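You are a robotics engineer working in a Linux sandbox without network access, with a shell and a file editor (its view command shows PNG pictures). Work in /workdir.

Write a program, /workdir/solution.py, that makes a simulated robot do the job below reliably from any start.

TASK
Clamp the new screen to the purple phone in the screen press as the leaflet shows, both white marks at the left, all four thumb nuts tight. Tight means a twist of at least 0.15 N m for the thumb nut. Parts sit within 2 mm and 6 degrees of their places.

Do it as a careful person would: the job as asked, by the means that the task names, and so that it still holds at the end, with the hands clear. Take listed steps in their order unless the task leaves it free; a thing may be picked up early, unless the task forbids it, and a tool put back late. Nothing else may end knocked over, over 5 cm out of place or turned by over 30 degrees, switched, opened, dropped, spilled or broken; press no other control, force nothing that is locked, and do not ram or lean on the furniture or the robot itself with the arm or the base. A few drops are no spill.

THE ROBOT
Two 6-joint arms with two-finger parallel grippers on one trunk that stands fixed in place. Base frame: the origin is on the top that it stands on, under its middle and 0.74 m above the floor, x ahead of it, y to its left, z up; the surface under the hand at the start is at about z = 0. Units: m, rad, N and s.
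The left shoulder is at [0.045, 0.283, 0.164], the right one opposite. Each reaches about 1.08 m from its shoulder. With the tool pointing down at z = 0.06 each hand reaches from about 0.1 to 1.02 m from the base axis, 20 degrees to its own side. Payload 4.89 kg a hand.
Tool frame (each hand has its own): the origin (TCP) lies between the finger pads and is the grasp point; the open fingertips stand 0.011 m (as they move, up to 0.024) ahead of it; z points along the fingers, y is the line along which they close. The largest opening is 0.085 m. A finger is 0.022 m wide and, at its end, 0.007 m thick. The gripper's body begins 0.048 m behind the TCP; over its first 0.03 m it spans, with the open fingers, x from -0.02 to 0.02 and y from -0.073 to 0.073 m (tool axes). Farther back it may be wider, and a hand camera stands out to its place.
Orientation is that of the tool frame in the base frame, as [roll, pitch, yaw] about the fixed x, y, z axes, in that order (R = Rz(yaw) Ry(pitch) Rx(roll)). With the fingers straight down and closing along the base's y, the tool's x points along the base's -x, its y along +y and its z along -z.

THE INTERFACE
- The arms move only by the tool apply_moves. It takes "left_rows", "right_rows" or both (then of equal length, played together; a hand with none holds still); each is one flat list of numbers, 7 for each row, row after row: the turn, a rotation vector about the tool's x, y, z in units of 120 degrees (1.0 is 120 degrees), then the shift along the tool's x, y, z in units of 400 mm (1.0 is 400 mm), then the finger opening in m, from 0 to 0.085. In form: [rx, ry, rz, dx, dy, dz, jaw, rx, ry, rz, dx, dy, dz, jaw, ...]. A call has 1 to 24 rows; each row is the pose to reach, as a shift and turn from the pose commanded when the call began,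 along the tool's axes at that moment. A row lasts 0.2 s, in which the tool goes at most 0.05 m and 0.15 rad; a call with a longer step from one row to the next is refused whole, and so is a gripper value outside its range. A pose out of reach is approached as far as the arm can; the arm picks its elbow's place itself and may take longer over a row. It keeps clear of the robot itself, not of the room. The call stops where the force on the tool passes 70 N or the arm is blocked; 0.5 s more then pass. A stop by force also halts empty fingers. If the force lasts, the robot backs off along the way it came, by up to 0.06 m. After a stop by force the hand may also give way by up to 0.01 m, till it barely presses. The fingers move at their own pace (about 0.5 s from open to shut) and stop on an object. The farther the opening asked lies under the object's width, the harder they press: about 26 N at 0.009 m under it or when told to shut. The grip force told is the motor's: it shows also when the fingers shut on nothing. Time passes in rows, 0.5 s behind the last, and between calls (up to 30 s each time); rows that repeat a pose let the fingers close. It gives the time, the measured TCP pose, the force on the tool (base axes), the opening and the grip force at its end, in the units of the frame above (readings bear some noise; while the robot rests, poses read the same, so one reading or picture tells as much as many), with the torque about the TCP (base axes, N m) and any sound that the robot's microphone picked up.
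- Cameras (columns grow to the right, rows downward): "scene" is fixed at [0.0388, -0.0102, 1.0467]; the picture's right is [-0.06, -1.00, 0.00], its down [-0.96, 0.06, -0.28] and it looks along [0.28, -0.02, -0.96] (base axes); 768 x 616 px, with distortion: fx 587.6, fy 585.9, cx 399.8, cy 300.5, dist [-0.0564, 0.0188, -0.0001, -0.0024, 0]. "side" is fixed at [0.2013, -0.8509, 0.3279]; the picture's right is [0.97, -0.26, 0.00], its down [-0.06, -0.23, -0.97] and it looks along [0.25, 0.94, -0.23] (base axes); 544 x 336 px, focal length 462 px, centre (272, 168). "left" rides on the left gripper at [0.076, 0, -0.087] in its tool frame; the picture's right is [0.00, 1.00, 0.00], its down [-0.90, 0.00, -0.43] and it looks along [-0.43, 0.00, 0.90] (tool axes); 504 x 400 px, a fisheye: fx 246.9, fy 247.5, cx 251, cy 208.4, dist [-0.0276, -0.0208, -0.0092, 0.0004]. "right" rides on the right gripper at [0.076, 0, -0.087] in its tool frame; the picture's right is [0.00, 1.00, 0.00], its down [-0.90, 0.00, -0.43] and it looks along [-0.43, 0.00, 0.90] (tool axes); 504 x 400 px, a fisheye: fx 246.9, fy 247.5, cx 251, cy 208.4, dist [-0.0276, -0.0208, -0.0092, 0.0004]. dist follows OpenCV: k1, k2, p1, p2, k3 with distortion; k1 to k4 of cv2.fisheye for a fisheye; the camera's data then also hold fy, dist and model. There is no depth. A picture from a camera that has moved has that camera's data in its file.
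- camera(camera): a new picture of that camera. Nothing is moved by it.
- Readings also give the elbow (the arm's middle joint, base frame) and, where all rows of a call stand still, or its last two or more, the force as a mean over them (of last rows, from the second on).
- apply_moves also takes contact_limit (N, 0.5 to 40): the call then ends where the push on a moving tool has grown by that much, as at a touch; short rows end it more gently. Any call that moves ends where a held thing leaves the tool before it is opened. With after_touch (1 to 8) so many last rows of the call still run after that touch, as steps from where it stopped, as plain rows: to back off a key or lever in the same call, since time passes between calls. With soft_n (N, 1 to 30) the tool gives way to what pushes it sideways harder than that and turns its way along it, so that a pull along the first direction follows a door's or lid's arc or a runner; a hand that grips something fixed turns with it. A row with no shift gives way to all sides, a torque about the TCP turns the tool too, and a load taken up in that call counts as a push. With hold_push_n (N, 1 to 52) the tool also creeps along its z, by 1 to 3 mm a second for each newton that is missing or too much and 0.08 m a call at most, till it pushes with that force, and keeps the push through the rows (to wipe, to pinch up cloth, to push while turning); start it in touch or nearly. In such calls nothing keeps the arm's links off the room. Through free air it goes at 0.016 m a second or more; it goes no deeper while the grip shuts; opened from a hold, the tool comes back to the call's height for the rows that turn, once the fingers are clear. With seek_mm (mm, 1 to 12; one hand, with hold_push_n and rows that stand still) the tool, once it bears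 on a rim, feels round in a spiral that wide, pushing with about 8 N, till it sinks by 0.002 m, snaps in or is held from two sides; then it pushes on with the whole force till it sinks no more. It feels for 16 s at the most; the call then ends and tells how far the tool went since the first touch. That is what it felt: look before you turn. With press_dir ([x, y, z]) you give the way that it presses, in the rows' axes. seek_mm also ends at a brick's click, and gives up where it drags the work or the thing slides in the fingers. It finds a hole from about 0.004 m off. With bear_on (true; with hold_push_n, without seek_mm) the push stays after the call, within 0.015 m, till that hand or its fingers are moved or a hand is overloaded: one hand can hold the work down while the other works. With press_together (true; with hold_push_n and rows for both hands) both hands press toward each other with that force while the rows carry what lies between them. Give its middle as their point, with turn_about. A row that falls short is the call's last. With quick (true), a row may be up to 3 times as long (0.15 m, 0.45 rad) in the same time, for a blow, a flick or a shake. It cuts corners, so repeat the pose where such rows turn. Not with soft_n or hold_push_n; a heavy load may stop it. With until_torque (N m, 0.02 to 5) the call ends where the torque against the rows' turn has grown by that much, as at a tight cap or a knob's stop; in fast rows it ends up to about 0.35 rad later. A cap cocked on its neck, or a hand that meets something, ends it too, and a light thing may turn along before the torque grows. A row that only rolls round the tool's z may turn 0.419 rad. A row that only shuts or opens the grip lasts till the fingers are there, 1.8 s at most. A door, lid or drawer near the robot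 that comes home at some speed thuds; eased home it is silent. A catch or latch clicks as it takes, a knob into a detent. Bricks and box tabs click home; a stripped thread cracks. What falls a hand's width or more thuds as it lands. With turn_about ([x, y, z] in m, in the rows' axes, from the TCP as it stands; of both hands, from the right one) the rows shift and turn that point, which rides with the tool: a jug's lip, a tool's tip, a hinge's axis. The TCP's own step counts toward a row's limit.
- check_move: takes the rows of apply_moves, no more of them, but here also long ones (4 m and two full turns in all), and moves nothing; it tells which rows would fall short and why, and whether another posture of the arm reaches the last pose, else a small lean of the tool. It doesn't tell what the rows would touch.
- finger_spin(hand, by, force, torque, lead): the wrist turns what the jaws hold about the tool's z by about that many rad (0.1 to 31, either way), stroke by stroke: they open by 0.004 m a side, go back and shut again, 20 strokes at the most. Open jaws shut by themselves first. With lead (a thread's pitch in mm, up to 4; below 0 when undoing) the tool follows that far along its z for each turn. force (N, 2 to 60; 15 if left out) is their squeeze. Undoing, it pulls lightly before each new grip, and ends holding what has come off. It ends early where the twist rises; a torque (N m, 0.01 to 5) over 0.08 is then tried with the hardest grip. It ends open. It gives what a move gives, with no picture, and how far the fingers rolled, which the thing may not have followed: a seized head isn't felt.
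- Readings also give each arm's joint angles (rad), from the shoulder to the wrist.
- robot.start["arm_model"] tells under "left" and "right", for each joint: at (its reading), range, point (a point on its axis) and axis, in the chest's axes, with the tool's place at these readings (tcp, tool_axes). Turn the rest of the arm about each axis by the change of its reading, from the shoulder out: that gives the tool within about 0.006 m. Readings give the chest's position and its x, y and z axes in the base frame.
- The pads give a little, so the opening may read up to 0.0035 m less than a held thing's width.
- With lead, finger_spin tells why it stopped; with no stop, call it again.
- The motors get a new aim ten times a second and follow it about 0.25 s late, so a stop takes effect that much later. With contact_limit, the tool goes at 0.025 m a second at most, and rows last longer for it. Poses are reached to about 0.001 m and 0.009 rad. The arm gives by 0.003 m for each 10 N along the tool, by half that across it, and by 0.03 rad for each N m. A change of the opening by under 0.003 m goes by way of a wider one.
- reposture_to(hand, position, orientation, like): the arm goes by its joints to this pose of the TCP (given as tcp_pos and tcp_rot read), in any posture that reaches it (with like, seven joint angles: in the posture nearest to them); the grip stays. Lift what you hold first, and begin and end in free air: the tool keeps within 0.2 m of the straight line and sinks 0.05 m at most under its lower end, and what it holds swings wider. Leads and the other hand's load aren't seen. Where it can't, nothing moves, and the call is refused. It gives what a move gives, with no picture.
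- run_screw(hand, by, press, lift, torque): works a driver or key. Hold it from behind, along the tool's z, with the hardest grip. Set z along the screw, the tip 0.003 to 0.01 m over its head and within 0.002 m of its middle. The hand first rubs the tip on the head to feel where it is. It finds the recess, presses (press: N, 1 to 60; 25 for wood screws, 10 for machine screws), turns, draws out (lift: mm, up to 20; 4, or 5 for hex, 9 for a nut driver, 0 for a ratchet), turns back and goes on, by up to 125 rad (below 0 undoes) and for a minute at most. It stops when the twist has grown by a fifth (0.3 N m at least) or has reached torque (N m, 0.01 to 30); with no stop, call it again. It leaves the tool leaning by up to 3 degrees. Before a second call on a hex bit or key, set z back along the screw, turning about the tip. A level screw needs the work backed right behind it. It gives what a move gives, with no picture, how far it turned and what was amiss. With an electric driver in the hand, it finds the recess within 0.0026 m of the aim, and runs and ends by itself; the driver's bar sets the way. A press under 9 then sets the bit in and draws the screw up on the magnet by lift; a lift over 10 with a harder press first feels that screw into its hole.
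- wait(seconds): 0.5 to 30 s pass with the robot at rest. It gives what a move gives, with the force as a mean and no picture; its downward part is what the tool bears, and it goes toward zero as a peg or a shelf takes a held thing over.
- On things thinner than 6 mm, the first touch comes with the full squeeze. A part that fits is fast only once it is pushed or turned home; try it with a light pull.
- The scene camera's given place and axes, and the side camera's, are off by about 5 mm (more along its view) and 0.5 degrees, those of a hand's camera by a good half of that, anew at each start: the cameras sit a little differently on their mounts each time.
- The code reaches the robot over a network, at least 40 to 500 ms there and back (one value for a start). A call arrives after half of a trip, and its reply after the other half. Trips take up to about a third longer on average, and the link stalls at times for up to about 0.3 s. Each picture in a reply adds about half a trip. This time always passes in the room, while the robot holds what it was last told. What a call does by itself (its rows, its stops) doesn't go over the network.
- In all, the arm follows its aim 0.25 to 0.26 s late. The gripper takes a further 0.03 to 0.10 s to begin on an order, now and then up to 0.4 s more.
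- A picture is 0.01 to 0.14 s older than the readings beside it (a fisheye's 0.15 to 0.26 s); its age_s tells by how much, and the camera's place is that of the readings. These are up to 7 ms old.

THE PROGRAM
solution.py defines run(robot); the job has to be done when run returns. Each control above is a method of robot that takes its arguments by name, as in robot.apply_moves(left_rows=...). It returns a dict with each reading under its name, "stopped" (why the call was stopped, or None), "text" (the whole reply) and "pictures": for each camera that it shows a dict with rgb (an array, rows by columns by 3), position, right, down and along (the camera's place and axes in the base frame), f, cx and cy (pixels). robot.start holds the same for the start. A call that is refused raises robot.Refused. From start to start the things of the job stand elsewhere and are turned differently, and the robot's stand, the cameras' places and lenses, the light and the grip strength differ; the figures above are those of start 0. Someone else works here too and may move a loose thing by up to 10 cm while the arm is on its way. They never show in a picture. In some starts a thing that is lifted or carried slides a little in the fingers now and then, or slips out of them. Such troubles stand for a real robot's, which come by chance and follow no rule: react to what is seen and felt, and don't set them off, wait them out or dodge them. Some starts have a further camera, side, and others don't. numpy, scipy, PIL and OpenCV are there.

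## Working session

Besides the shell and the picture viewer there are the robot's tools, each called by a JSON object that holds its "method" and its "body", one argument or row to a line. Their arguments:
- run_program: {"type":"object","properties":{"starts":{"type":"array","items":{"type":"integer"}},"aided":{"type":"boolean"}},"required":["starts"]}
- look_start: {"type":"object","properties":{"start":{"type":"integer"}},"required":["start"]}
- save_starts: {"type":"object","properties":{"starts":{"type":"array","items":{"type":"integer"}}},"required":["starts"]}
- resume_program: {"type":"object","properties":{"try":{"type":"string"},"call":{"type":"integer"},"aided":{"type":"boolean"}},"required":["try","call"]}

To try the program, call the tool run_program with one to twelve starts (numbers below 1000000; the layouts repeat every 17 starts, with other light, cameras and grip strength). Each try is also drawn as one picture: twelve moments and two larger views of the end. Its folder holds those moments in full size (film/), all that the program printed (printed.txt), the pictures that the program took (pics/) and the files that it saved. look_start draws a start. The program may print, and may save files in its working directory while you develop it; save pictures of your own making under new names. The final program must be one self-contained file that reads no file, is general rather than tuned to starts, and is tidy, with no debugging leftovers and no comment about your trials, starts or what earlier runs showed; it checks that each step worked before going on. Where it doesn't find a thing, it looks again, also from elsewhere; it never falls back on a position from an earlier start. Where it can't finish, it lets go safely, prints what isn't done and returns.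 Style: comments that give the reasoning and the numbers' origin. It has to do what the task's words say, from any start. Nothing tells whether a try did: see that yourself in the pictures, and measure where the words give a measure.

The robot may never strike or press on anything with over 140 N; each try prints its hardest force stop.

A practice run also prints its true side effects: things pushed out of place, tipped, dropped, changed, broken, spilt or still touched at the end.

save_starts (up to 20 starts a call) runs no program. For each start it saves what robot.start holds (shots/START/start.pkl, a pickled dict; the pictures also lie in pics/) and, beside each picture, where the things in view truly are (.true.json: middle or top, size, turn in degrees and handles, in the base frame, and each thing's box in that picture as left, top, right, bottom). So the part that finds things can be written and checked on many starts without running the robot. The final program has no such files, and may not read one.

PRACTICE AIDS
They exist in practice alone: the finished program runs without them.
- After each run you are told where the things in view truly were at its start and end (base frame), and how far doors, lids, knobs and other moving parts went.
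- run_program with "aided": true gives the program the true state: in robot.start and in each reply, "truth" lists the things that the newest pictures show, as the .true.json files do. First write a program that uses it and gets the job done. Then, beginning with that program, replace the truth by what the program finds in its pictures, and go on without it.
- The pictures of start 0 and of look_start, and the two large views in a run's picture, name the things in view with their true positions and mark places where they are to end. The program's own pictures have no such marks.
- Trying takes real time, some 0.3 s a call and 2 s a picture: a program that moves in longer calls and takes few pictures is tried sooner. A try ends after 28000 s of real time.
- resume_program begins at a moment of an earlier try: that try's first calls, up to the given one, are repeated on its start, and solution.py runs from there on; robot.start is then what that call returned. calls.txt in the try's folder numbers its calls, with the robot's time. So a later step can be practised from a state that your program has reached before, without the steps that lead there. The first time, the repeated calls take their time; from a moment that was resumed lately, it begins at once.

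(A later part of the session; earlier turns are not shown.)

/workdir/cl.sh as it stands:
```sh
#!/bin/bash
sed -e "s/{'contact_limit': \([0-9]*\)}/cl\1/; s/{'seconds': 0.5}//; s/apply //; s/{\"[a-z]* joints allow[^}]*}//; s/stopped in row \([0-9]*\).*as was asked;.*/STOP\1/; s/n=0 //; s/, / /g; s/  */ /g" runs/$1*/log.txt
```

View /workdir/runs/015_start0/film.png

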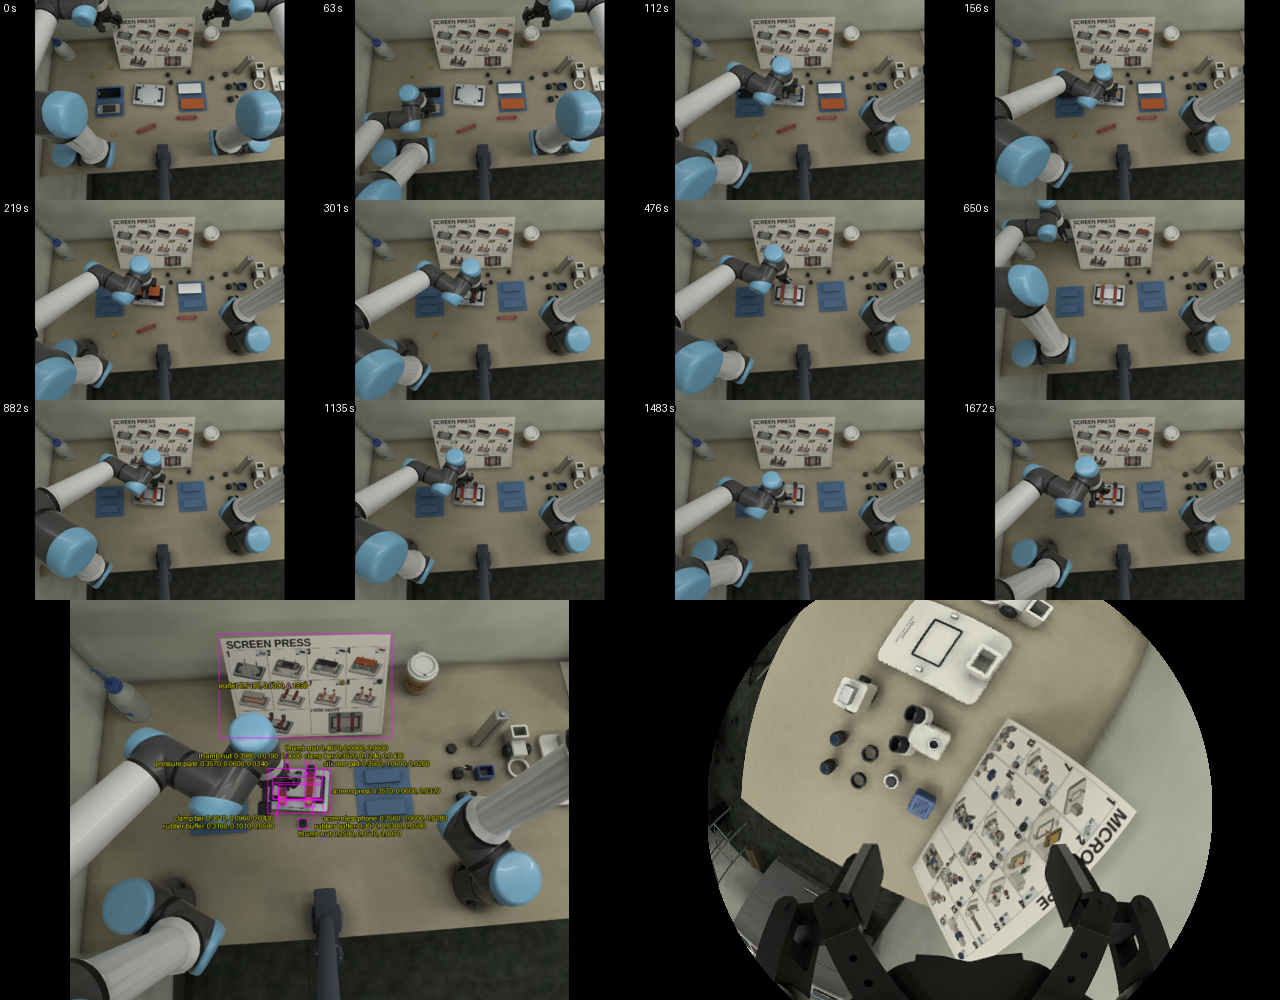

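```bash
cd /workdir; ./cl.sh 015_start0 | grep -v '^#.* [lr] n=\|wait\|camera\|picking\|notice\|measure.*press' | cut -c1-170 | sed -n '1,140p'
```

```text
 CALIB left 3 share 0.94 [357.0 57.9 -0.0] 81.8 tilt 0.0 mount [ 0.8 3.2 -2.8] [0.2 3.2 1.3] | true [-0.0 0.1 0.0] yaw -98.0 tilt 0
 label -0.331
 label -0.171
 label -0.255
== fit phone
 measure phone 0.01 d=[-1.3 -0.6 0.0] [-0.0 -0.0 -1.0] share 1.00 at [287.9 285.7 12.0] -90.0 tilt 0.0 | true [0.1 -0.7 -0.0] yaw -90.0 tilt 0
 measure phone 0.01 d=[-1.8 -0.6 1.4] [-2.0 11.0 -1.0] share 1.00 at [287.9 286.2 13.4] -90.1 tilt 0.6 | true [0.1 -1.2 -1.4] yaw -90.0 tilt 0
 measure phone 0.002 d=[0.5 -0.0 0.2] [0.0 12.0 -1.0] share 1.00 at [287.8 285.2 12.2] -90.0 tilt 0.6 | true [0.2 -0.2 -0.2] yaw -90.0 tilt 0
 measure phone 0.008 d=[0.3 0.0 0.5] [2.0 17.0 -2.0] share 1.00 at [287.8 285.4 12.5] -90.1 tilt 0.9 | true [0.2 -0.4 -0.5] yaw -90.0 tilt 0
 measure phone 0.002 d=[-0.1 0.0 0.2] [0.0 3.0 -1.0] share 1.00 at [356.6 57.4 72.7] -98.2 tilt 0.9 | true [-0.6 -0.4 -0.7] yaw -98.0 tilt 0
 measure phone 0.008 d=[-0.2 0.0 0.3] [1.0 5.0 -1.0] share 1.00 at [356.6 57.5 72.8] -98.2 tilt 1.0 | true [-0.6 -0.5 -0.8] yaw -98.0 tilt 0
 measure phone 0.002 d=[-0.1 0.0 0.2] [0.0 3.0 -1.0] share 1.00 at [356.8 58.7 41.0] -98.1 tilt 0.9 | true [0.2 0.3 0.0] yaw -98.0 tilt 0
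 measure phone 0.008 d=[-0.2 0.0 0.3] [1.0 5.0 -1.0] share 1.00 at [356.8 58.8 41.1] -98.1 tilt 1.0 | true [0.2 0.2 -0.1] yaw -98.0 tilt 0
 lower (0.0s) 14.5 miss [-0.7 0.9 14.5]
 measure phone 0.002 d=[-0.1 0.0 0.2] [0.0 4.0 -1.0] share 1.00 at [357.2 57.9 71.8] -98.6 tilt 0.9 | true [-0.2 0.1 -0.8] yaw -99.0 tilt 0
 measure phone 0.008 d=[-0.2 0.0 0.3] [1.0 6.0 -1.0] share 1.00 at [357.2 58.0 71.9] -98.6 tilt 1.0 | true [-0.2 -0.0 -0.9] yaw -99.0 tilt 0
 measure phone 0.002 d=[-0.1 0.0 0.2] [0.0 4.0 -1.0] share 1.00 at [356.3 57.3 41.2] -98.1 tilt 0.9 | true [-0.3 -0.3 -0.2] yaw -98.0 tilt 0
 measure phone 0.008 d=[-0.2 0.0 0.3] [1.0 6.0 -1.0] share 1.00 at [356.3 57.4 41.3] -98.1 tilt 1.0 | true [-0.3 -0.4 -0.3] yaw -98.0 tilt 0
 lower (0.0s) 14.7 miss [0.4 0.5 14.7]
 measure phone 0.002 d=[-0.1 0.0 0.2] [0.0 -1.0 -1.0] share 1.00 at [356.8 56.6 73.0] -98.6 tilt 0.9 | true [0.2 -0.6 0.0] yaw -99.0 tilt 0
 measure phone 0.008 d=[-0.2 0.0 0.3] [1.0 1.0 -1.0] share 1.00 at [356.8 56.6 73.1] -98.6 tilt 1.0 | true [0.2 -0.6 -0.1] yaw -99.0 tilt 0
 measure phone 0.002 d=[-0.1 0.0 0.2] [0.0 -1.0 -1.0] share 1.00 at [358.0 57.2 39.9] -98.6 tilt 0.9 | true [-0.0 -0.2 -0.9] yaw -99.0 tilt 0
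 measure phone 0.008 d=[-0.2 0.0 0.3] [2.0 1.0 -1.0] share 1.00 at [358.0 57.2 40.0] -98.6 tilt 1.0 | true [-0.0 -0.2 -1.0] yaw -99.0 tilt 0
 lower (0.0s) 6.0 miss [-0.7 0.2 6.0]
PRINT Trouble: the phone doesn't go into its place
== recover 
== set_down 
 lower (0.0s) -0.7 miss [0.3 -0.2 -0.7]
== fit phone
 measure phone 0.01 d=[-1.4 1.5 0.0] [0.0 -0.0 -33.0] share 1.00 at [92.6 -129.3 0.0] -7.9 tilt 0.0 | true [0.4 0.3 -0.0] yaw -8.0 tilt 0
 measure phone 0.01 d=[-2.2 1.5 2.1] [-1.0 25.0 -34.0] share 1.00 at [91.8 -129.2 2.1] -7.9 tilt 1.5 | true [1.2 0.2 -2.1] yaw -8.0 tilt 0
 measure phone 0.002 d=[0.5 0.0 0.1] [0.0 10.0 -1.0] share 1.00 at [93.1 -129.2 0.1] -7.8 tilt 0.5 | true [-0.1 0.2 -0.1] yaw -8.0 tilt 0
 measure phone 0.008 d=[0.4 0.0 0.3] [1.0 13.0 -3.0] share 1.00 at [93.0 -129.2 0.3] -7.9 tilt 0.6 | true [0.0 0.2 -0.3] yaw -8.0 tilt 0
 measure phone 0.002 d=[-0.1 0.0 0.1] [0.0 2.0 -1.0] share 1.00 at [357.0 58.7 71.9] -98.3 tilt 0.9 | true [0.0 0.3 -0.9] yaw -98.0 tilt 0
 measure phone 0.008 d=[-0.1 0.0 0.2] [0.0 4.0 -2.0] share 1.00 at [357.0 58.7 72.1] -98.4 tilt 1.0 | true [0.0 0.3 -1.1] yaw -98.0 tilt 0
 measure phone 0.002 d=[-0.1 -0.0 0.1] [0.0 2.0 -0.0] share 1.00 at [356.2 56.5 40.4] -98.3 tilt 0.6 | true [-0.2 -0.5 -0.4] yaw -98.0 tilt 0
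 measure phone 0.008 d=[-0.1 0.0 0.2] [0.0 4.0 -2.0] share 1.00 at [356.3 56.6 40.6] -98.3 tilt 0.7 | true [-0.3 -0.6 -0.6] yaw -98.0 tilt 0
 lower (0.0s) -0.2 miss [-0.7 -0.5 -0.2]
 measure phone 0.01 d=[-0.2 -0.5 0.0] [0.0 -0.0 -1.0] share 1.00 at [356.5 57.7 14.0] -98.3 tilt 0.0 | true [-0.5 -0.7 0.0] yaw -98.0 tilt 0
== fit screen
 measure screen 0.01 d=[4.8 1.5 -0.0] [0.0 0.0 -0.0] share 0.99 at [382.2 284.8 12.0] -90.0 tilt 0.0 | true [-0.2 0.2 0.0] yaw -90.0 tilt 0
 measure screen 0.01 d=[4.8 1.5 -0.2] [6.0 -1.0 0.0] share 0.99 at [382.2 284.7 11.8] -90.0 tilt 0.3 | true [-0.2 0.3 0.2] yaw -90.0 tilt 0
 measure screen 0.002 d=[0.7 0.1 0.1] [0.0 1.0 -3.0] share 0.89 at [382.3 284.1 12.1] -89.9 tilt 0.5 | true [-0.3 0.9 -0.1] yaw -90.0 tilt 0
 measure screen 0.008 d=[0.7 0.0 0.4] [-0.0 -4.0 -5.0] share 0.95 at [382.2 284.1 12.4] -90.0 tilt 0.2 | true [-0.2 0.9 -0.4] yaw -90.0 tilt 0
 measure screen 0.002 d=[0.0 0.0 0.1] [0.0 -1.0 -2.0] share 0.95 at [357.7 56.5 72.0] -98.7 tilt 0.2 | true [0.3 1.5 -1.0] yaw -99.0 tilt 0
 measure screen 0.008 d=[0.0 -0.0 0.1] [2.0 -2.0 -3.0] share 0.94 at [357.6 56.5 72.0] -98.7 tilt 0.3 | true [0.4 1.5 -1.0] yaw -99.0 tilt 0
 measure screen 0.002 d=[0.1 0.0 0.0] [0.0 1.0 -2.0] share 0.83 at [356.0 58.5 40.5] -98.7 tilt 0.4 | true [-0.0 1.5 -1.5] yaw -99.0 tilt 1
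 measure screen 0.008 d=[0.1 0.0 0.1] [1.0 0.0 -2.0] share 0.85 at [356.0 58.5 40.6] -98.7 tilt 0.4 | true [-0.0 1.5 -1.6] yaw -99.0 tilt 1
 lower (0.0s) 2.1 miss [0.2 -0.9 2.1]
 measure screen 0.01 d=[0.9 -1.3 0.0] [-0.0 -0.0 2.0] share 0.82 at [355.3 56.9 21.0] -98.1 tilt 0.0 | true [1.7 1.1 0.0] yaw -98.0 tilt 0
== fit pad
 measure pad 0.01 d=[-1.7 0.8 0.0] [0.0 -0.0 -53.0] share 1.00 at [287.7 -181.3 12.0] 87.0 tilt 0.0 | true [0.3 0.3 -0.0] yaw -93.0 tilt 0
 measure pad 0.01 d=[-1.6 0.8 1.0] [5.0 -16.0 -54.0] share 1.00 at [287.7 -181.2 13.0] 86.9 tilt 0.9 | true [0.3 0.2 -1.0] yaw -93.0 tilt 0
 measure pad 0.002 d=[-0.7 0.0 0.9] [0.0 -7.0 0.0] share 1.00 at [287.5 -182.0 12.9] 87.1 tilt 0.4 | true [0.5 -0.0 -0.9] yaw -93.0 tilt 1
 measure pad 0.008 d=[-0.7 0.1 1.4] [1.0 -9.0 1.0] share 1.00 at [287.4 -181.9 13.4] 87.1 tilt 0.5 | true [0.6 -0.1 -1.4] yaw -93.0 tilt 1
 measure pad 0.002 d=[0.2 0.0 0.1] [-0.0 1.0 -0.0] share 1.00 at [357.4 56.5 72.0] 81.9 tilt 0.7 | true [-0.4 0.5 -1.0] yaw -98.0 tilt 0
 measure pad 0.008 d=[0.2 0.0 0.2] [-1.0 1.0 -0.0] share 1.00 at [357.4 56.5 72.0] 81.9 tilt 0.7 | true [-0.4 0.5 -1.0] yaw -98.0 tilt 0
 measure pad 0.002 d=[0.1 -0.0 0.2] [-0.0 3.0 -0.0] share 1.00 at [357.5 55.4 38.7] 81.4 tilt 0.5 | true [-0.5 0.6 -1.7] yaw -98.0 tilt 1
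 measure pad 0.008 d=[0.1 -0.0 0.4] [-0.0 7.0 0.0] share 1.00 at [357.5 55.4 38.9] 81.4 tilt 0.4 | true [-0.5 0.6 -1.9] yaw -98.0 tilt 1
 lower (0.0s) 6.2 miss [-0.7 -0.0 6.2]
 measure pad 0.002 d=[0.2 -0.0 0.1] [-0.0 2.0 -0.0] share 1.00 at [356.3 55.7 73.1] 81.9 tilt 0.2 | true [0.7 0.3 -1.1] yaw -98.0 tilt 1
 measure pad 0.008 d=[0.2 0.0 0.2] [0.0 4.0 -0.0] share 1.00 at [356.3 55.7 73.1] 81.9 tilt 0.2 | true [0.7 0.3 -1.1] yaw -98.0 tilt 1
 measure pad 0.002 d=[0.0 -0.0 0.2] [-0.0 5.0 -0.0] share 1.00 at [355.8 56.9 40.4] 81.4 tilt 0.5 | true [0.2 0.1 -1.4] yaw -98.0 tilt 1
 measure pad 0.008 d=[0.0 -0.0 0.4] [0.0 9.0 -0.0] share 1.00 at [355.8 56.8 40.6] 81.4 tilt 0.2 | true [0.2 0.2 -1.6] yaw -98.0 tilt 1
 lower (0.0s) 0.2 miss [-0.1 0.0 0.2]
 measure pad 0.01 d=[-0.9 0.3 0.0] [0.0 0.0 1.0] share 1.00 at [356.5 56.7 23.0] 81.9 tilt 0.0 | true [0.5 0.3 0.0] yaw -98.0 tilt 0
== fit plate
 measure plate 0.01 d=[-1.4 0.6 -0.0] [-0.0 -0.0 -34.0] share 0.94 at [377.0 -175.8 12.0] 88.1 tilt 0.0 | true [-0.0 0.8 0.0] yaw -92.0 tilt 0
 measure plate 0.01 d=[-1.6 0.7 -1.4] [19.0 -4.0 -35.0] share 1.00 at [377.0 -176.0 10.6] 88.0 tilt 1.1 | true [0.0 1.0 1.4] yaw -92.0 tilt 0
 measure plate 0.002 d=[-0.6 -0.0 -0.3] [0.0 -5.0 -1.0] share 0.98 at [376.9 -176.4 11.7] 88.1 tilt 0.3 | true [0.1 2.4 0.3] yaw -92.0 tilt 0
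 measure plate 0.008 d=[-0.6 0.0 -0.7] [2.0 -11.0 -2.0] share 0.94 at [376.9 -176.4 11.3] 88.0 tilt 0.7 | true [0.1 2.4 0.7] yaw -92.0 tilt 0
 measure plate 0.002 d=[1.3 0.1 -0.3] [-0.0 -3.0 1.0] share 0.80 at [356.0 58.6 69.6] 81.5 tilt 0.5 | true [-0.0 0.4 0.4] yaw -99.0 tilt 0
 measure plate 0.008 d=[1.5 -0.1 0.3] [1.0 -32.0 -4.0] share 0.86 at [356.3 58.8 70.1] 81.2 tilt 2.1 | true [-0.3 0.2 -0.1] yaw -99.0 tilt 0
 measure plate 0.002 d=[0.1 0.0 -0.1] [-0.0 8.0 -2.0] share 0.86 at [357.1 56.4 39.1] 81.8 tilt 0.1 | true [-0.1 0.6 0.9] yaw -98.0 tilt 0
 measure plate 0.008 d=[0.1 -0.0 -0.4] [-1.0 14.0 -4.0] share 0.88 at [357.1 56.4 38.9] 81.7 tilt 0.2 | true [-0.1 0.6 1.1] yaw -98.0 tilt 0
 lower (0.0s) -0.4 miss [0.3 -0.2 -0.4]
 measure plate 0.01 d=[-0.9 0.5 -0.0] [-0.0 -0.0 -1.0] share 0.68 at [356.2 56.9 27.0] 81.7 tilt 0.0 | true [0.8 1.1 0.0] yaw -99.0 tilt 0
== fit bar
 measure bar 0.01 d=[0.9 1.0 -0.0] [0.0 -0.0 -4.0] share 1.00 at [165.5 83.2 -0.0] 107.8 tilt 0.0 | true [0.5 -0.2 0.0] yaw 18.0 tilt 0
 measure bar 0.01 d=[0.5 1.2 -1.1] [23.0 -19.0 -5.0] share 1.00 at [165.4 82.7 -1.1] 107.7 tilt 1.7 | true [0.6 0.3 1.1] yaw 18.0 tilt 0
 measure bar 0.002 d=[-1.7 0.0 -0.3] [-0.0 -12.0 -0.0] share 0.97 at [165.7 81.5 -0.3] 107.8 tilt 0.9 | true [-0.7 1.5 0.3] yaw 18.0 tilt 0
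 measure bar 0.008 d=[-1.8 0.0 -0.4] [-1.0 -22.0 -0.0] share 0.97 at [165.8 81.3 -0.4] 107.8 tilt 1.4 | true [-0.8 1.7 0.4] yaw 18.0 tilt 0
 measure bar 0.002 d=[0.6 0.0 -0.1] [0.0 2.0 -0.0] share 0.91 at [352.8 21.1 73.9] 172.0 tilt 0.6 | true [-0.8 -0.1 0.1] yaw 82.0 tilt 0
 measure bar 0.008 d=[0.5 0.0 -0.6] [1.0 11.0 -1.0] share 0.91 at [352.9 21.1 73.4] 171.9 tilt 0.4 | true [-0.9 -0.1 0.6] yaw 82.0 tilt 0
 lower (0.0s) -0.2 miss [0.7 -0.0 -0.2]
 measure bar 0.01 d=[-0.0 0.0 -0.0] [0.0 -0.0 0.0] share 0.97 at [352.4 22.3 35.0] 171.8 tilt 0.0 | true [-1.4 -0.3 0.0] yaw 82.0 tilt 0
== fit bar
 measure bar 0.01 d=[0.4 1.3 -0.0] [0.0 -0.0 -20.0] share 0.98 at [211.6 -143.8 -0.0] 88.9 tilt 0.0 | true [0.4 0.8 0.0] yaw -1.0 tilt 0
 measure bar 0.01 d=[0.1 1.7 -1.1] [31.0 -11.0 -20.0] share 1.00 at [211.2 -144.1 -1.1] 88.8 tilt 1.9 | true [0.8 1.1 1.1] yaw -1.0 tilt 0
 measure bar 0.002 d=[-1.4 -0.0 -0.4] [0.0 -13.0 -1.0] share 0.91 at [211.9 -145.2 -0.4] 89.0 tilt 0.7 | true [0.1 2.2 0.4] yaw -1.0 tilt 0
 measure bar 0.008 d=[-1.7 0.0 -0.8] [0.0 -15.0 -3.0] share 0.97 at [211.9 -145.5 -0.8] 88.9 tilt 0.9 | true [0.1 2.5 0.8] yaw -1.0 tilt 0
 measure bar 0.002 d=[0.6 0.0 -0.0] [-0.0 3.0 -0.0] share 0.94 at [363.1 93.8 71.5] 171.6 tilt 0.2 | true [-1.1 0.2 0.5] yaw 82.0 tilt 0
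 measure bar 0.008 d=[0.7 0.0 -0.4] [-1.0 12.0 -2.0] share 0.92 at [363.0 93.8 71.2] 171.6 tilt 0.4 | true [-1.0 0.2 0.8] yaw 82.0 tilt 0
 lower (0.0s) -0.1 miss [-0.5 0.5 -0.1]
 measure bar 0.01 d=[-0.6 0.7 -0.0] [0.0 -0.0 -0.0] share 0.97 at [362.9 92.5 35.0] 171.8 tilt 0.0 | true [-0.9 0.5 0.0] yaw 82.0 tilt 0
== fit buffer
 measure buffer 0.01 d=[-1.2 1.1 -0.0] [0.0 -0.0 -0.0] share 1.00 at [146.5 259.7 -0.0] -0.0 tilt 0.0 | true [0.5 0.3 0.0] yaw -9.0 tilt 0
 measure buffer 0.01 d=[-1.2 1.1 -0.0] [0.0 -0.0 -0.0] share 1.00 at [146.5 259.7 -0.0] -0.0 tilt 0.0 | true [0.5 0.3 0.0] yaw -9.0 tilt 0
 measure buffer 0.002 d=[-2.3 -0.0 0.1] [-0.0 -3.0 -0.0] share 1.00 at [145.4 261.8 0.2] -44.9 tilt 0.1 | true [1.6 -1.8 0.8] yaw -11.0 tilt 0
 measure buffer 0.008 d=[-2.7 0.0 -0.2] [-1.0 -16.0 -0.0] share 0.96 at [145.1 262.1 -0.1] -44.9 tilt 0.8 | true [1.9 -2.1 1.1] yaw -11.0 tilt 0
 measure buffer 0.002 d=[-0.1 -0.0 -0.1] [0.0 -1.0 -0.0] share 0.96 at [319.5 100.1 72.8] 171.9 tilt 0.4 | true [-2.5 -0.1 1.2] yaw -155.0 tilt 1
 measure buffer 0.008 d=[-0.4 -0.0 -0.3] [-0.0 -1.0 -0.0] share 0.96 at [319.8 100.1 72.5] 171.9 tilt 0.4 | true [-2.8 -0.1 1.5] yaw -155.0 tilt 1
 lower (0.0s) 16.3 miss [-0.3 0.9 16.3]
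 measure buffer 0.002 d=[-0.1 -0.0 -0.1] [0.0 -1.0 -0.0] share 0.96 at [320.6 99.6 71.8] 171.9 tilt 0.4 | true [-2.6 0.4 1.2] yaw -155.0 tilt 0
 measure buffer 0.008 d=[-0.2 -0.0 -0.2] [-0.0 -10.0 -0.0] share 0.93 at [320.7 99.6 71.7] 171.9 tilt 0.8 | true [-2.7 0.4 1.3] yaw -155.0 tilt 0
 lower (0.0s) 1.7 miss [-0.3 0.1 1.7]
 measure buffer 0.0005 d=[-0.2 0.1 0.8] [-0.0 -0.0 -0.0] share 0.96 at [316.8 100.1 45.8] 171.6 tilt 0.0 | true [0.2 -0.1 -0.8] yaw -156.0 tilt 0
== fit buffer
 measure buffer 0.01 d=[-1.1 3.8 0.0] [0.0 0.0 0.0] share 0.54 at [544.6 286.4 0.0] 0.0 tilt 0.0 | true [2.4 -5.4 -0.0] yaw 107.0 tilt 0
 measure buffer 0.01 d=[2.3 2.8 -0.0] [-0.0 -0.0 -0.0] share 0.54 at [548.0 285.4 -0.0] -0.0 tilt 0.0 | true [-1.0 -4.4 0.0] yaw 107.0 tilt 0
 measure buffer 0.002 d=[-1.9 -0.0 0.1] [0.0 -0.0 0.0] share 0.46 at [545.3 284.6 0.1] 112.3 tilt 0.1 | true [1.7 -3.6 0.9] yaw 106.0 tilt 0
 measure buffer 0.008 d=[-1.3 0.0 1.1] [-0.0 -4.0 0.0] share 0.46 at [545.1 285.1 1.1] 112.3 tilt 0.2 | true [1.9 -4.1 -0.1] yaw 106.0 tilt 0
 measure buffer 0.002 d=[-4.6 -0.0 0.2] [0.0 -1.0 0.0] share 0.85 at [407.3 81.1 72.4] 81.7 tilt 0.3 | true [-0.3 0.9 0.6] yaw 75.0 tilt 0
 measure buffer 0.008 d=[-6.0 -0.0 -1.6] [0.0 -78.0 0.0] share 1.00 at [407.2 79.7 70.5] 81.7 tilt 4.6 | true [-0.2 2.3 2.5] yaw 75.0 tilt 0
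 lower (0.0s) 17.6 miss [-0.2 -0.1 17.6]
 measure buffer 0.002 d=[-0.5 -0.0 -0.2] [0.0 -1.0 -0.0] share 0.96 at [407.9 84.0 72.8] 81.7 tilt 0.2 | true [0.1 1.0 0.2] yaw 75.0 tilt 0
 measure buffer 0.008 d=[-1.6 -0.0 -2.0] [-0.0 -56.0 -0.0] share 1.00 at [407.7 82.8 71.0] 81.7 tilt 3.0 | true [0.3 2.2 2.0] yaw 75.0 tilt 0
 lower (0.0s) 16.8 miss [0.2 0.3 16.9]
 measure buffer 0.002 d=[-0.6 -0.0 -0.1] [0.0 -1.0 -0.0] share 0.96 at [406.5 84.0 72.3] 82.2 tilt 0.4 | true [0.5 1.0 0.7] yaw 76.0 tilt 0
 measure buffer 0.008 d=[-1.5 -0.0 -1.9] [0.0 -57.0 -0.0] share 0.96 at [406.4 83.1 70.5] 82.2 tilt 3.6 | true [0.6 1.9 2.5] yaw 76.0 tilt 0
 lower (0.0s) 17.0 miss [0.9 -1.0 17.1]
PRINT Trouble: the buffer doesn't go into its place
== recover 
== set_down 
 lower (0.0s) -0.3 miss [0.8 -0.3 -0.3]
== fit buffer
 measure buffer 0.01 d=[4.9 -0.3 0.0] [-0.0 0.0 -0.0] share 0.54 at [499.9 397.6 0.0] -0.0 tilt 0.0 | true [-3.9 0.4 -0.0] yaw -124.0 tilt 0
 measure buffer 0.01 d=[1.3 -0.3 -0.0] [-0.0 -0.0 -0.0] share 0.94 at [496.3 397.6 -0.0] -0.0 tilt 0.0 | true [-0.3 0.4 0.0] yaw -124.0 tilt 0
 measure buffer 0.002 d=[-1.4 0.0 -0.0] [-0.0 -1.0 -0.0] share 0.96 at [497.7 398.0 -0.0] -179.7 tilt 0.3 | true [-1.7 -0.0 1.0] yaw -122.0 tilt 1
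 measure buffer 0.008 d=[-2.2 -0.0 -1.0] [-0.0 2.0 -0.0] share 0.96 at [498.5 398.1 -1.0] -179.7 tilt 0.4 | true [-2.5 -0.1 2.0] yaw -122.0 tilt 1
 measure buffer 0.002 d=[-0.2 -0.0 -0.1] [0.0 -0.0 -0.0] share 1.00 at [408.1 86.2 71.2] 141.6 tilt 0.6 | true [-1.1 0.8 0.8] yaw -160.0 tilt 1
 measure buffer 0.008 d=[-1.0 -0.0 -1.3] [0.0 12.0 -0.0] share 1.00 at [408.7 85.8 70.1] 141.6 tilt 0.2 | true [-1.7 1.2 1.9] yaw -160.0 tilt 1
 lower (0.0s) -0.9 miss [-0.4 -0.2 -0.9]
 measure buffer 0.0005 d=[0.1 -0.3 -3.5] [0.0 0.0 0.0] share 0.40 at [407.9 87.0 41.5] 141.8 tilt 0.0 | true [0.1 -1.0 3.5] yaw -160.0 tilt 0
== fit buffer
 measure buffer 0.01 d=[3.5 -3.2 -0.0] [-0.0 0.0 -0.0] share 0.56 at [470.5 68.8 -0.0] -0.0 tilt 0.0 | true [-2.5 2.2 0.0] yaw 135.0 tilt 0
 measure buffer 0.01 d=[3.5 -3.2 -0.0] [-0.0 0.0 -0.0] share 0.56 at [470.5 68.8 -0.0] -0.0 tilt 0.0 | true [-2.5 2.2 0.0] yaw 135.0 tilt 0
 measure buffer 0.002 d=[1.6 -0.0 -0.2] [0.0 0.0 -0.0] share 1.00 at [469.1 69.5 -0.2] 157.4 tilt 0.1 | true [-2.1 0.5 1.2] yaw 135.0 tilt 0
 measure buffer 0.008 d=[1.2 0.0 -0.9] [-0.0 -10.0 -0.0] share 1.00 at [469.5 69.4 -0.9] 157.4 tilt 0.7 | true [-2.5 0.6 1.9] yaw 135.0 tilt 0
 measure buffer 0.002 d=[-0.0 -0.0 -0.1] [0.0 -0.0 -0.0] share 0.96 at [397.2 16.2 70.5] 141.9 tilt 0.2 | true [-1.2 0.8 1.5] yaw 120.0 tilt 0
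```

```bash
cd /workdir; ./cl.sh 015_start0 | sed -n '/== fit nut/,$p' | grep -v '^#.* [lr] n=.*[0-9] $\|wait\|picking\|notice\|measure.*press\|nut 0.008\|TEXT' | sed 's/ T=\[[^]]*\]//; s/tilt [0-9.]* |/|/' | cut -c1-230 | head -70;  ./cl.sh 015_start0 | tail -1
```

```text
== fit nut
#554 camera left pic 75
 measure nut 0.01 d=[1.3 -0.2 0.0] [-0.0 0.0 0.0] share 0.97 at [473.3 -56.2 0.0] 0.0 | true [-0.3 0.2 -0.0] yaw -49.0 tilt 0
 measure nut 0.01 d=[1.3 -0.2 0.0] [-0.0 0.0 0.0] share 0.97 at [473.3 -56.2 0.0] 0.0 | true [-0.3 0.2 -0.0] yaw -49.0 tilt 0
#566 camera left pic 76
 measure nut 0.002 d=[-1.4 -0.0 0.0] [0.0 0.0 0.0] share 0.93 at [474.6 -56.0 0.0] 179.8 | true [-1.6 -0.0 -0.0] yaw -48.0 tilt 1
#572 camera left pic 77
 measure nut 0.002 d=[-0.1 -0.0 -0.1] [0.0 1.0 -0.0] share 0.98 at [400.8 15.0 71.5] 172.1 | true [-1.8 0.0 0.5] yaw -56.0 tilt 1
#575 t=701.2 l n=4 cl4 p=[397.9 16.6 87.3] r=[3.138 0.0 3.004] F=[-0.2 -0.9 0.2] gap=0.0247 25.5 STOP4
 lower (0.0s) 5.4 miss [0.2 0.1 5.4]
#576 t=761.2 finge l {'hand': 'left' 'by': 22 'lead': 1.0} p=[398.1 16.8 84.9] r=[3.135 0.012 -0.136] F=[-0.2 0.0 0.0] gap=0.0376 0.1 {'fingers rolled': 18.85 'strokes': 7}
#577 t=828.3 finge l {'hand': 'left' 'by': 22 'lead': 1.0} p=[398.7 16.2 81.4] r=[-3.135 0.024 -0.139] F=[0.1 -0.1 -0.6] gap=0.0376 0.1 {'fingers rolled': 18.85 'strokes': 7}
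#578 t=881.8 finge l {'hand': 'left' 'by': 22 'lead': 1.0} p=[398.9 16.2 79.2] r=[-3.124 0.014 1.134] F=[0.1 0.1 -0.7] gap=0.0376 0.0 it turns too hard or the strokes slip at about 0.21 N m {'fingers rolled': 8.57 'strokes': 6}
#582 camera left pic 78
 measure nut 0.0005 d=[-0.1 0.1 -0.3] [-0.0 -0.0 -0.0] share 0.75 at [398.2 16.0 54.7] 172.2 | true [-0.2 0.0 -1.7] yaw 141.0 tilt 0
== fit nut
#585 camera left pic 79
 measure nut 0.01 d=[-0.7 -1.8 0.0] [-0.0 -0.0 0.0] share 1.00 at [424.6 -70.5 0.0] 0.0 | true [0.4 0.5 -0.0] yaw 1.0 tilt 0
 measure nut 0.01 d=[-0.7 -1.8 0.0] [-0.0 -0.0 0.0] share 1.00 at [424.6 -70.5 0.0] 0.0 | true [0.4 0.5 -0.0] yaw 1.0 tilt 0
#594 camera left pic 80
 measure nut 0.002 d=[-1.1 0.0 0.1] [-0.0 1.0 0.0] share 0.87 at [424.0 -71.5 0.2] 67.7 | true [1.0 1.5 -0.2] yaw 0.0 tilt 1
#600 camera left pic 81
 measure nut 0.002 d=[0.1 -0.0 0.1] [0.0 2.0 0.0] share 0.85 at [307.6 28.6 70.2] 52.1 | true [0.4 1.4 -0.2] yaw -15.0 tilt 1
#602 t=906.9 l n=4 cl4 p=[306.9 28.3 93.2] r=[3.138 -0.003 0.918] F=[1.1 -0.4 0.9] gap=0.0248 25.9 STOP2
 lower (0.0s) 11.5 miss [-0.4 0.4 11.5]
#603 t=966.6 finge l {'hand': 'left' 'by': 22 'lead': 1.0} p=[304.9 24.0 101.1] r=[3.138 0.002 -0.14] F=[-1.0 0.7 0.0] gap=0.0377 0.0 {'fingers rolled': 16.755 'strokes': 6}
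#604 t=969.0 finge l {'hand': 'left' 'by': 22 'lead': 1.0} p=[304.9 24.0 101.1] r=[3.138 0.002 -0.14] F=[0.8 0.2 -0.5] gap=0.0 20.6 the jaws are shut and hold nothing {'heard': 'thud thud thud' 'fingers rolled': 0.0 'strokes': 0}
#605 t=971.1 finge l {'hand': 'left' 'by': 22 'lead': 1.0} p=[304.9 24.0 101.1] r=[3.138 0.002 -0.14] F=[0.5 -0.4 0.3] gap=0.0 21.1 the jaws are shut and hold nothing {'fingers rolled': 0.0 'strokes': 0}
#609 camera left pic 82
 measure nut 0.0005 d=[-0.0 -0.1 -10.2] [0.0 -0.0 -0.0] share 0.34 at [307.2 28.6 44.8] 52.2 | true [90.8 -12.6 8.2] yaw 141.0 tilt 0
== fit nut
#613 camera left pic 83
 measure nut 0.01 d=[2.4 -0.5 0.0] [0.0 -0.0 0.0] share 0.97 at [484.7 -182.2 0.0] 0.0 | true [0.3 0.2 -0.0] yaw 83.0 tilt 0
 measure nut 0.01 d=[2.4 -0.5 0.0] [0.0 -0.0 0.0] share 0.97 at [484.7 -182.2 0.0] 0.0 | true [0.3 0.2 -0.0] yaw 83.0 tilt 0
#622 camera left pic 84
 measure nut 0.002 d=[-1.2 0.0 -0.0] [-0.0 -0.0 -0.0] share 0.91 at [485.9 -182.1 -0.0] -179.9 | true [-0.9 0.1 0.0] yaw 83.0 tilt 0
#628 camera left pic 85
 measure nut 0.002 d=[-0.0 -0.0 -0.1] [0.0 0.0 -0.0] share 0.78 at [410.4 89.7 73.2] -157.9 | true [-1.4 -0.7 -0.2] yaw 105.0 tilt 0
#634 t=1006.8 l n=4 cl4 p=[407.2 88.3 87.1] r=[3.141 0.0 -2.756] F=[1.2 0.3 -0.7] gap=0.0244 25.5 STOP4
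 lower (0.0s) 5.5 miss [0.8 -1.0 5.5]
#635 t=1065.9 finge l {'hand': 'left' 'by': 22 'lead': 1.0} p=[407.6 88.6 84.1] r=[3.136 0.005 0.037] F=[-0.4 0.3 -0.8] gap=0.0375 0.0 {'fingers rolled': 19.199 'strokes': 7}
#636 t=1135.1 finge l {'hand': 'left' 'by': 22 'lead': 1.0} p=[408.1 88.3 80.8] r=[-3.128 0.009 0.035] F=[-0.7 -0.5 0.0] gap=0.0371 0.0 {'fingers rolled': 18.85 'strokes': 7}
#637 t=1198.0 finge l {'hand': 'left' 'by': 22 'lead': 1.0} p=[406.6 89.6 79.0] r=[-3.14 0.0 1.354] F=[0.2 -0.4 -0.1] gap=0.0377 0.0 it turns too hard or the strokes slip at about 0.25 N m {'fingers rolled': 9.146 'strokes': 8}
#641 camera left pic 86
 measure nut 0.0005 d=[-0.0 0.1 -1.3] [-0.0 -0.0 -0.0] share 0.81 at [406.5 89.6 53.7] -157.1 | true [0.5 0.4 -0.7] yaw -59.0 tilt 0
== fit nut
#644 camera left pic 87
 measure nut 0.01 d=[-1.6 -3.3 0.0] [-0.0 0.0 0.0] share 1.00 at [436.2 -313.9 0.0] 0.0 | true [0.8 -0.1 -0.0] yaw 161.0 tilt 0
 measure nut 0.01 d=[-1.6 -3.3 0.0] [-0.0 0.0 0.0] share 1.00 at [436.2 -313.9 0.0] 0.0 | true [0.8 -0.1 -0.0] yaw 161.0 tilt 0
#653 camera left pic 88
 measure nut 0.002 d=[-1.1 -0.0 0.2] [0.0 0.0 0.0] share 0.80 at [436.4 -315.2 0.2] 67.3 | true [0.6 1.2 -0.2] yaw 161.0 tilt 1
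#659 camera left pic 89
 measure nut 0.002 d=[-0.0 -0.0 -0.0] [0.0 -1.0 -0.0] share 0.85 at [315.4 99.0 72.1] 83.3 | true [0.6 1.0 -0.1] yaw 177.0 tilt 1
#661 t=1228.0 l n=4 cl4 p=[313.8 99.9 91.7] r=[-3.137 0.005 1.445] F=[0.4 0.7 0.2] gap=0.025 25.9 STOP4
 lower (0.0s) 9.3 miss [-1.0 1.4 9.3]
#662 t=1288.3 finge l {'hand': 'left' 'by': 22 'lead': 1.0} p=[312.3 99.3 93.4] r=[-3.127 0.007 -0.133] F=[-0.2 -0.1 0.3] gap=0.0379 0.0 {'fingers rolled': 17.279 'strokes': 7}
#663 t=1355.9 finge l {'hand': 'left' 'by': 22 'lead': 1.0} p=[312.7 97.9 98.1] r=[-3.122 0.012 -0.131] F=[-0.2 0.6 -0.4] gap=0.0378 0.0 {'fingers rolled': 18.85 'strokes': 7}
#664 t=1405.5 finge l {'hand': 'left' 'by': 22 'lead': 1.0} p=[313.0 96.8 102.0] r=[3.123 -0.014 3.0] F=[0.4 0.4 0.3] gap=0.0 20.8 the grip shut on nothing {'fingers rolled': 9.425 'strokes': 4}
#668 camera left pic 90
 measure nut 0.0005 d=[0.1 0.1 -4.1] [-0.0 0.0 0.0] share 0.31 at [314.9 101.0 50.9] 83.1 | true [-0.9 5.0 11.1] yaw 92.0 tilt 6
== tighten 
#671 camera left pic 91
#676 t=1443.0 finge l {'hand': 'left' 'by': 8 'lead': 1.0 'torque': 0.22} p=[314.4 101.4 84.3] r=[3.14 -0.007 1.302] F=[-0.9 0.2 0.1] gap=0.0373 0.0 {'fingers rolled': 7.994 'strokes': 4}
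PRINT Trouble: a nut turns without getting tight
== recover 
== tighten 
#681 camera left pic 92
#688 t=1483.1 finge l {'hand': 'left' 'by': 8 'lead': 1.0 'torque': 0.22} p=[315.2 99.8 79.4] r=[-3.136 0.009 3.014] F=[-0.1 0.4 0.2] gap=0.0175 25.9 the grip shut on nothing {'fingers rolled': 4.712 'strokes': 3}
PRINT Trouble: a nut turns without getting tight
== recover 
END real 2416.118071079254 cpu 95.768520031
```

```bash
cd /workdir; for s in 0 6; do ./cl.sh 015_start$s | grep -B2 'lower (0.0s) \(1[0-9]\|[5-9]\)\.' | grep -v '^--\|measure\|camera' | sed 's/gap=.*[0-9] S/S/; s/gap=.*//' | cut -c1-170 | head -42; done; grep -m3 "stopped in row" runs/015_start0/log.txt | cut -c150-600
```

```text
#35 t=78.3 l n=4 cl9 p=[357.3 58.0 49.7] r=[3.138 0.002 1.429] F=[-0.2 0.6 -0.8] T=[0.02 -0.03 0.0] 
#36 t=79.4 l n=4 cl9 p=[358.0 57.6 48.6] r=[3.138 0.0 1.431] F=[0.1 -0.6 0.5] T=[-0.03 -0.04 -0.01] STOP3
 lower (0.0s) 14.5 miss [-0.7 0.9 14.5]
#46 t=89.8 l n=4 cl9 p=[356.4 56.3 49.5] r=[3.14 0.0 1.431] F=[0.9 0.0 -0.2] T=[-0.07 0.0 0.02] 
#47 t=91.2 l n=4 cl9 p=[357.4 56.7 48.8] r=[3.14 0.005 1.431] F=[0.0 1.5 -0.8] T=[-0.01 0.06 0.02] STOP4
 lower (0.0s) 14.7 miss [0.4 0.5 14.7]
#58 t=103.5 l n=4 cl9 p=[357.1 57.2 40.7] r=[-3.14 0.003 1.431] F=[0.6 3.2 8.2] T=[-0.24 0.2 -0.04] 
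#59 t=104.7 l n=4 cl9 p=[357.4 57.6 40.1] r=[-3.14 0.002 1.431] F=[-0.3 0.8 -1.7] T=[-0.02 0.03 0.02] STOP3
 lower (0.0s) 6.0 miss [-0.7 0.2 6.0]
#159 t=227.8 l n=4 cl9 p=[357.0 56.1 49.5] r=[3.138 0.003 1.429] F=[-0.4 0.2 0.4] T=[0.02 0.04 0.02] 
#160 t=229.1 l n=4 cl9 p=[357.0 56.3 48.6] r=[3.136 0.003 1.431] F=[0.7 2.8 1.6] T=[-0.07 -0.05 0.04] STOP3
 lower (0.0s) 6.2 miss [-0.7 -0.0 6.2]
#291 t=387.3 l n=4 cl6 p=[316.6 98.8 89.7] r=[-3.136 0.299 3.002] F=[-0.3 -0.7 2.2] T=[0.02 0.0 0.03] 
#292 t=388.4 l n=4 cl6 p=[316.5 99.0 89.5] r=[-3.138 0.299 3.002] F=[-1.0 0.7 1.0] T=[-0.01 0.02 -0.03] STOP3
 lower (0.0s) 16.3 miss [-0.3 0.9 16.3]
#332 t=429.5 l n=1 p=[408.5 90.5 93.7] r=[3.141 -0.003 1.426] F=[0.4 -0.6 -0.4] T=[-0.02 -0.03 -0.02] 
#333 t=431.0 l n=4 cl6 p=[408.0 90.6 89.9] r=[3.141 -0.003 1.426] F=[1.1 -1.0 0.5] T=[0.03 0.0 0.02] STOP4
 lower (0.0s) 17.6 miss [-0.2 -0.1 17.6]
#338 t=434.8 l n=1 p=[408.6 91.8 94.0] r=[3.142 0.005 1.435] F=[0.3 0.2 -0.4] T=[-0.04 0.01 0.02] 
#339 t=436.5 l n=4 cl6 p=[407.9 91.7 89.1] r=[3.14 0.005 1.426] F=[0.1 -0.3 0.7] T=[0.01 -0.08 0.05] STOP4
 lower (0.0s) 16.8 miss [0.2 0.3 16.9]
#343 t=439.5 l n=1 cl6 p=[407.9 90.4 94.3] r=[-3.141 0.005 1.421] F=[-0.2 0.2 1.0] T=[-0.03 0.0 0.0] 
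#344 t=441.1 l n=4 cl6 p=[409.3 91.8 89.3] r=[-3.141 0.005 1.421] F=[0.2 0.5 0.8] T=[0.0 0.02 -0.01] STOP4
 lower (0.0s) 17.0 miss [0.9 -1.0 17.1]
#406 t=513.6 l n=1 p=[397.9 15.0 94.1] r=[3.141 -0.004 2.472] F=[-0.5 0.0 -1.0] T=[-0.03 0.03 -0.01] 
#407 t=515.2 l n=4 cl6 p=[397.7 15.9 89.0] r=[3.141 -0.004 2.472] F=[-0.2 -0.2 0.2] T=[0.01 -0.04 0.02] STOP4
 lower (0.0s) 17.5 miss [0.7 -0.0 17.5]
#413 t=519.8 l n=1 p=[397.9 15.1 93.3] r=[3.136 0.003 2.48] F=[0.4 -0.9 0.2] T=[-0.02 0.02 -0.01] 
#414 t=521.3 l n=4 cl6 p=[398.0 14.7 88.9] r=[3.136 0.003 2.48] F=[0.1 0.1 0.7] T=[0.01 -0.01 0.0] STOP4
 lower (0.0s) 17.4 miss [-0.3 0.4 17.4]
#419 t=525.1 l n=1 p=[398.3 15.2 93.2] r=[-3.141 -0.004 2.471] F=[-0.1 -0.7 -0.1] T=[-0.02 0.01 0.01] 
#420 t=526.7 l n=4 cl6 p=[398.6 15.4 89.0] r=[-3.141 -0.004 2.471] F=[-0.2 0.0 1.7] T=[0.02 0.01 -0.04] STOP4
 lower (0.0s) 17.5 miss [-0.2 -0.2 17.5]
#450 t=561.6 l n=1 cl6 p=[398.2 16.7 94.1] r=[3.136 0.0 2.998] F=[0.6 -0.5 0.6] T=[0.02 0.01 -0.01] 
#451 t=562.9 l n=4 cl6 p=[399.2 16.3 90.2] r=[3.138 0.002 2.998] F=[0.5 0.0 0.5] T=[0.06 0.01 0.0] STOP4
 lower (0.0s) 18.3 miss [-1.1 -0.4 18.3]
#455 t=565.9 l n=1 cl6 p=[397.7 16.4 94.2] r=[-3.137 0.002 2.999] F=[-0.3 -0.1 1.2] T=[0.0 0.05 -0.01] 
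#456 t=567.4 l n=4 cl6 p=[397.2 15.6 89.9] r=[-3.137 0.002 2.999] F=[0.2 0.3 0.4] T=[-0.01 0.01 0.0] STOP4
 lower (0.0s) 18.0 miss [0.4 0.5 18.0]
#462 t=571.9 l n=1 p=[397.7 15.3 93.5] r=[3.138 0.002 2.998] F=[0.2 0.2 0.7] T=[-0.02 0.0 -0.01] 
#463 t=573.6 l n=4 cl6 p=[397.5 16.3 90.2] r=[3.138 0.0 2.998] F=[-0.2 -0.8 0.8] T=[0.04 0.0 0.01] STOP4
 lower (0.0s) 18.3 miss [0.4 -0.4 18.3]
#70 t=150.9 l n=4 cl9 p=[381.2 96.4 41.7] r=[-3.138 -0.004 -1.616] F=[-2.2 -5.8 8.4] T=[0.14 -0.2 -0.11] 
#71 t=152.6 l n=4 cl9 p=[381.1 96.5 41.0] r=[-3.14 -0.009 -1.618] F=[0.6 -1.5 -0.8] T=[-0.02 -0.01 -0.07] STOP4
 lower (0.0s) 6.0 miss [0.6 -0.3 6.0]
#291 t=529.4 l n=4 cl6 p=[429.7 133.9 87.9] r=[3.137 0.124 1.522] F=[0.2 -0.1 0.4] T=[0.0 0.01 0.01] 
#292 t=531.8 l n=4 cl6 p=[428.9 133.7 83.0] r=[3.137 0.126 1.522] F=[-1.0 -2.1 0.7] T=[-0.04 0.05 0.02] STOP4
 lower (0.0s) 11.7 miss [-1.3 -0.0 11.7]
#301 t=543.8 l n=4 cl6 p=[429.6 135.8 87.5] r=[3.14 0.132 1.522] F=[-0.4 0.7 1.2] T=[0.0 -0.02 0.02] 
#302 t=545.5 l n=4 cl6 p=[429.3 135.3 87.1] r=[3.14 0.132 1.522] F=[0.2 -1.2 0.7] T=[-0.04 0.0 0.01] STOP3
 lower (0.0s) 15.8 miss [-0.1 -0.7 15.9]
#308 t=554.1 l n=4 cl6 p=[429.5 134.1 82.1] r=[-3.138 0.134 1.531] F=[1.3 -4.8 1.7] T=[-0.07 -0.04 0.01] 
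#309 t=555.9 l n=4 cl6 p=[429.1 134.3 81.0] r=[-3.138 0.131 1.529] F=[0.1 -3.5 1.8] T=[-0.04 0.02 0.01] STOP4
 lower (0.0s) 9.7 miss [-1.2 -0.1 9.8]
#514 t=1100.4 r n=1 p=[334.9 63.0 93.9] r=[3.14 -0.003 3.1] F=[0.1 -0.1 -0.5] T=[0.01 0.02 0.01] 
#515 t=1101.9 r n=4 cl4 p=[334.5 62.4 93.1] r=[3.14 -0.003 3.1] F=[-0.3 1.0 -0.4] T=[-0.02 -0.04 0.02] STOP2
 lower (0.0s) 11.1 miss [0.6 0.1 11.1]
#552 t=1335.3 l n=1 p=[429.1 130.8 94.0] r=[3.138 0.004 3.102] F=[-0.4 0.2 -0.2] T=[0.02 0.04 0.0] 
#553 t=1337.4 l n=4 cl4 p=[430.3 130.8 88.8] r=[3.138 0.004 3.102] F=[-0.8 0.7 -0.1] T=[0.01 0.01 0.02] STOP4
 lower (0.0s) 6.5 miss [-1.0 -0.6 6.5]
opped in row 3 (left hand): the force on the tool changed by as much as was asked; the commanded pose now lies on the row's line, as far along as the tool got {"left joints allow a turn about the tool's z of": [1.92, -4.189], 'stopped in row 3 (left hand)': "the force on the tool changed by as much as was asked; the commanded pose now lies on the row's line, as far along as the tool got"}
pped in row 4 (left hand): the force on the tool changed by as much as was asked; the commanded pose now lies on the row's line, as far along as the tool got {"left joints allow a turn about the tool's z of": [1.92, -4.189], 'stopped in row 4 (left hand)': "the force on the tool changed by as much as was asked; the commanded pose now lies on the row's line, as far along as the tool got"}
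stopped in row 3 (left hand): the force on the tool changed by as much as was asked; the commanded pose now lies on the row's line, as far along as the tool got {"left joints allow a turn about the tool's z of": [1.92, -4.014], 'stopped in row 3 (left hand)': "the force on the tool changed by as much as was asked; the commanded pose now lies on the row's line, as far along as the tool got"}
```

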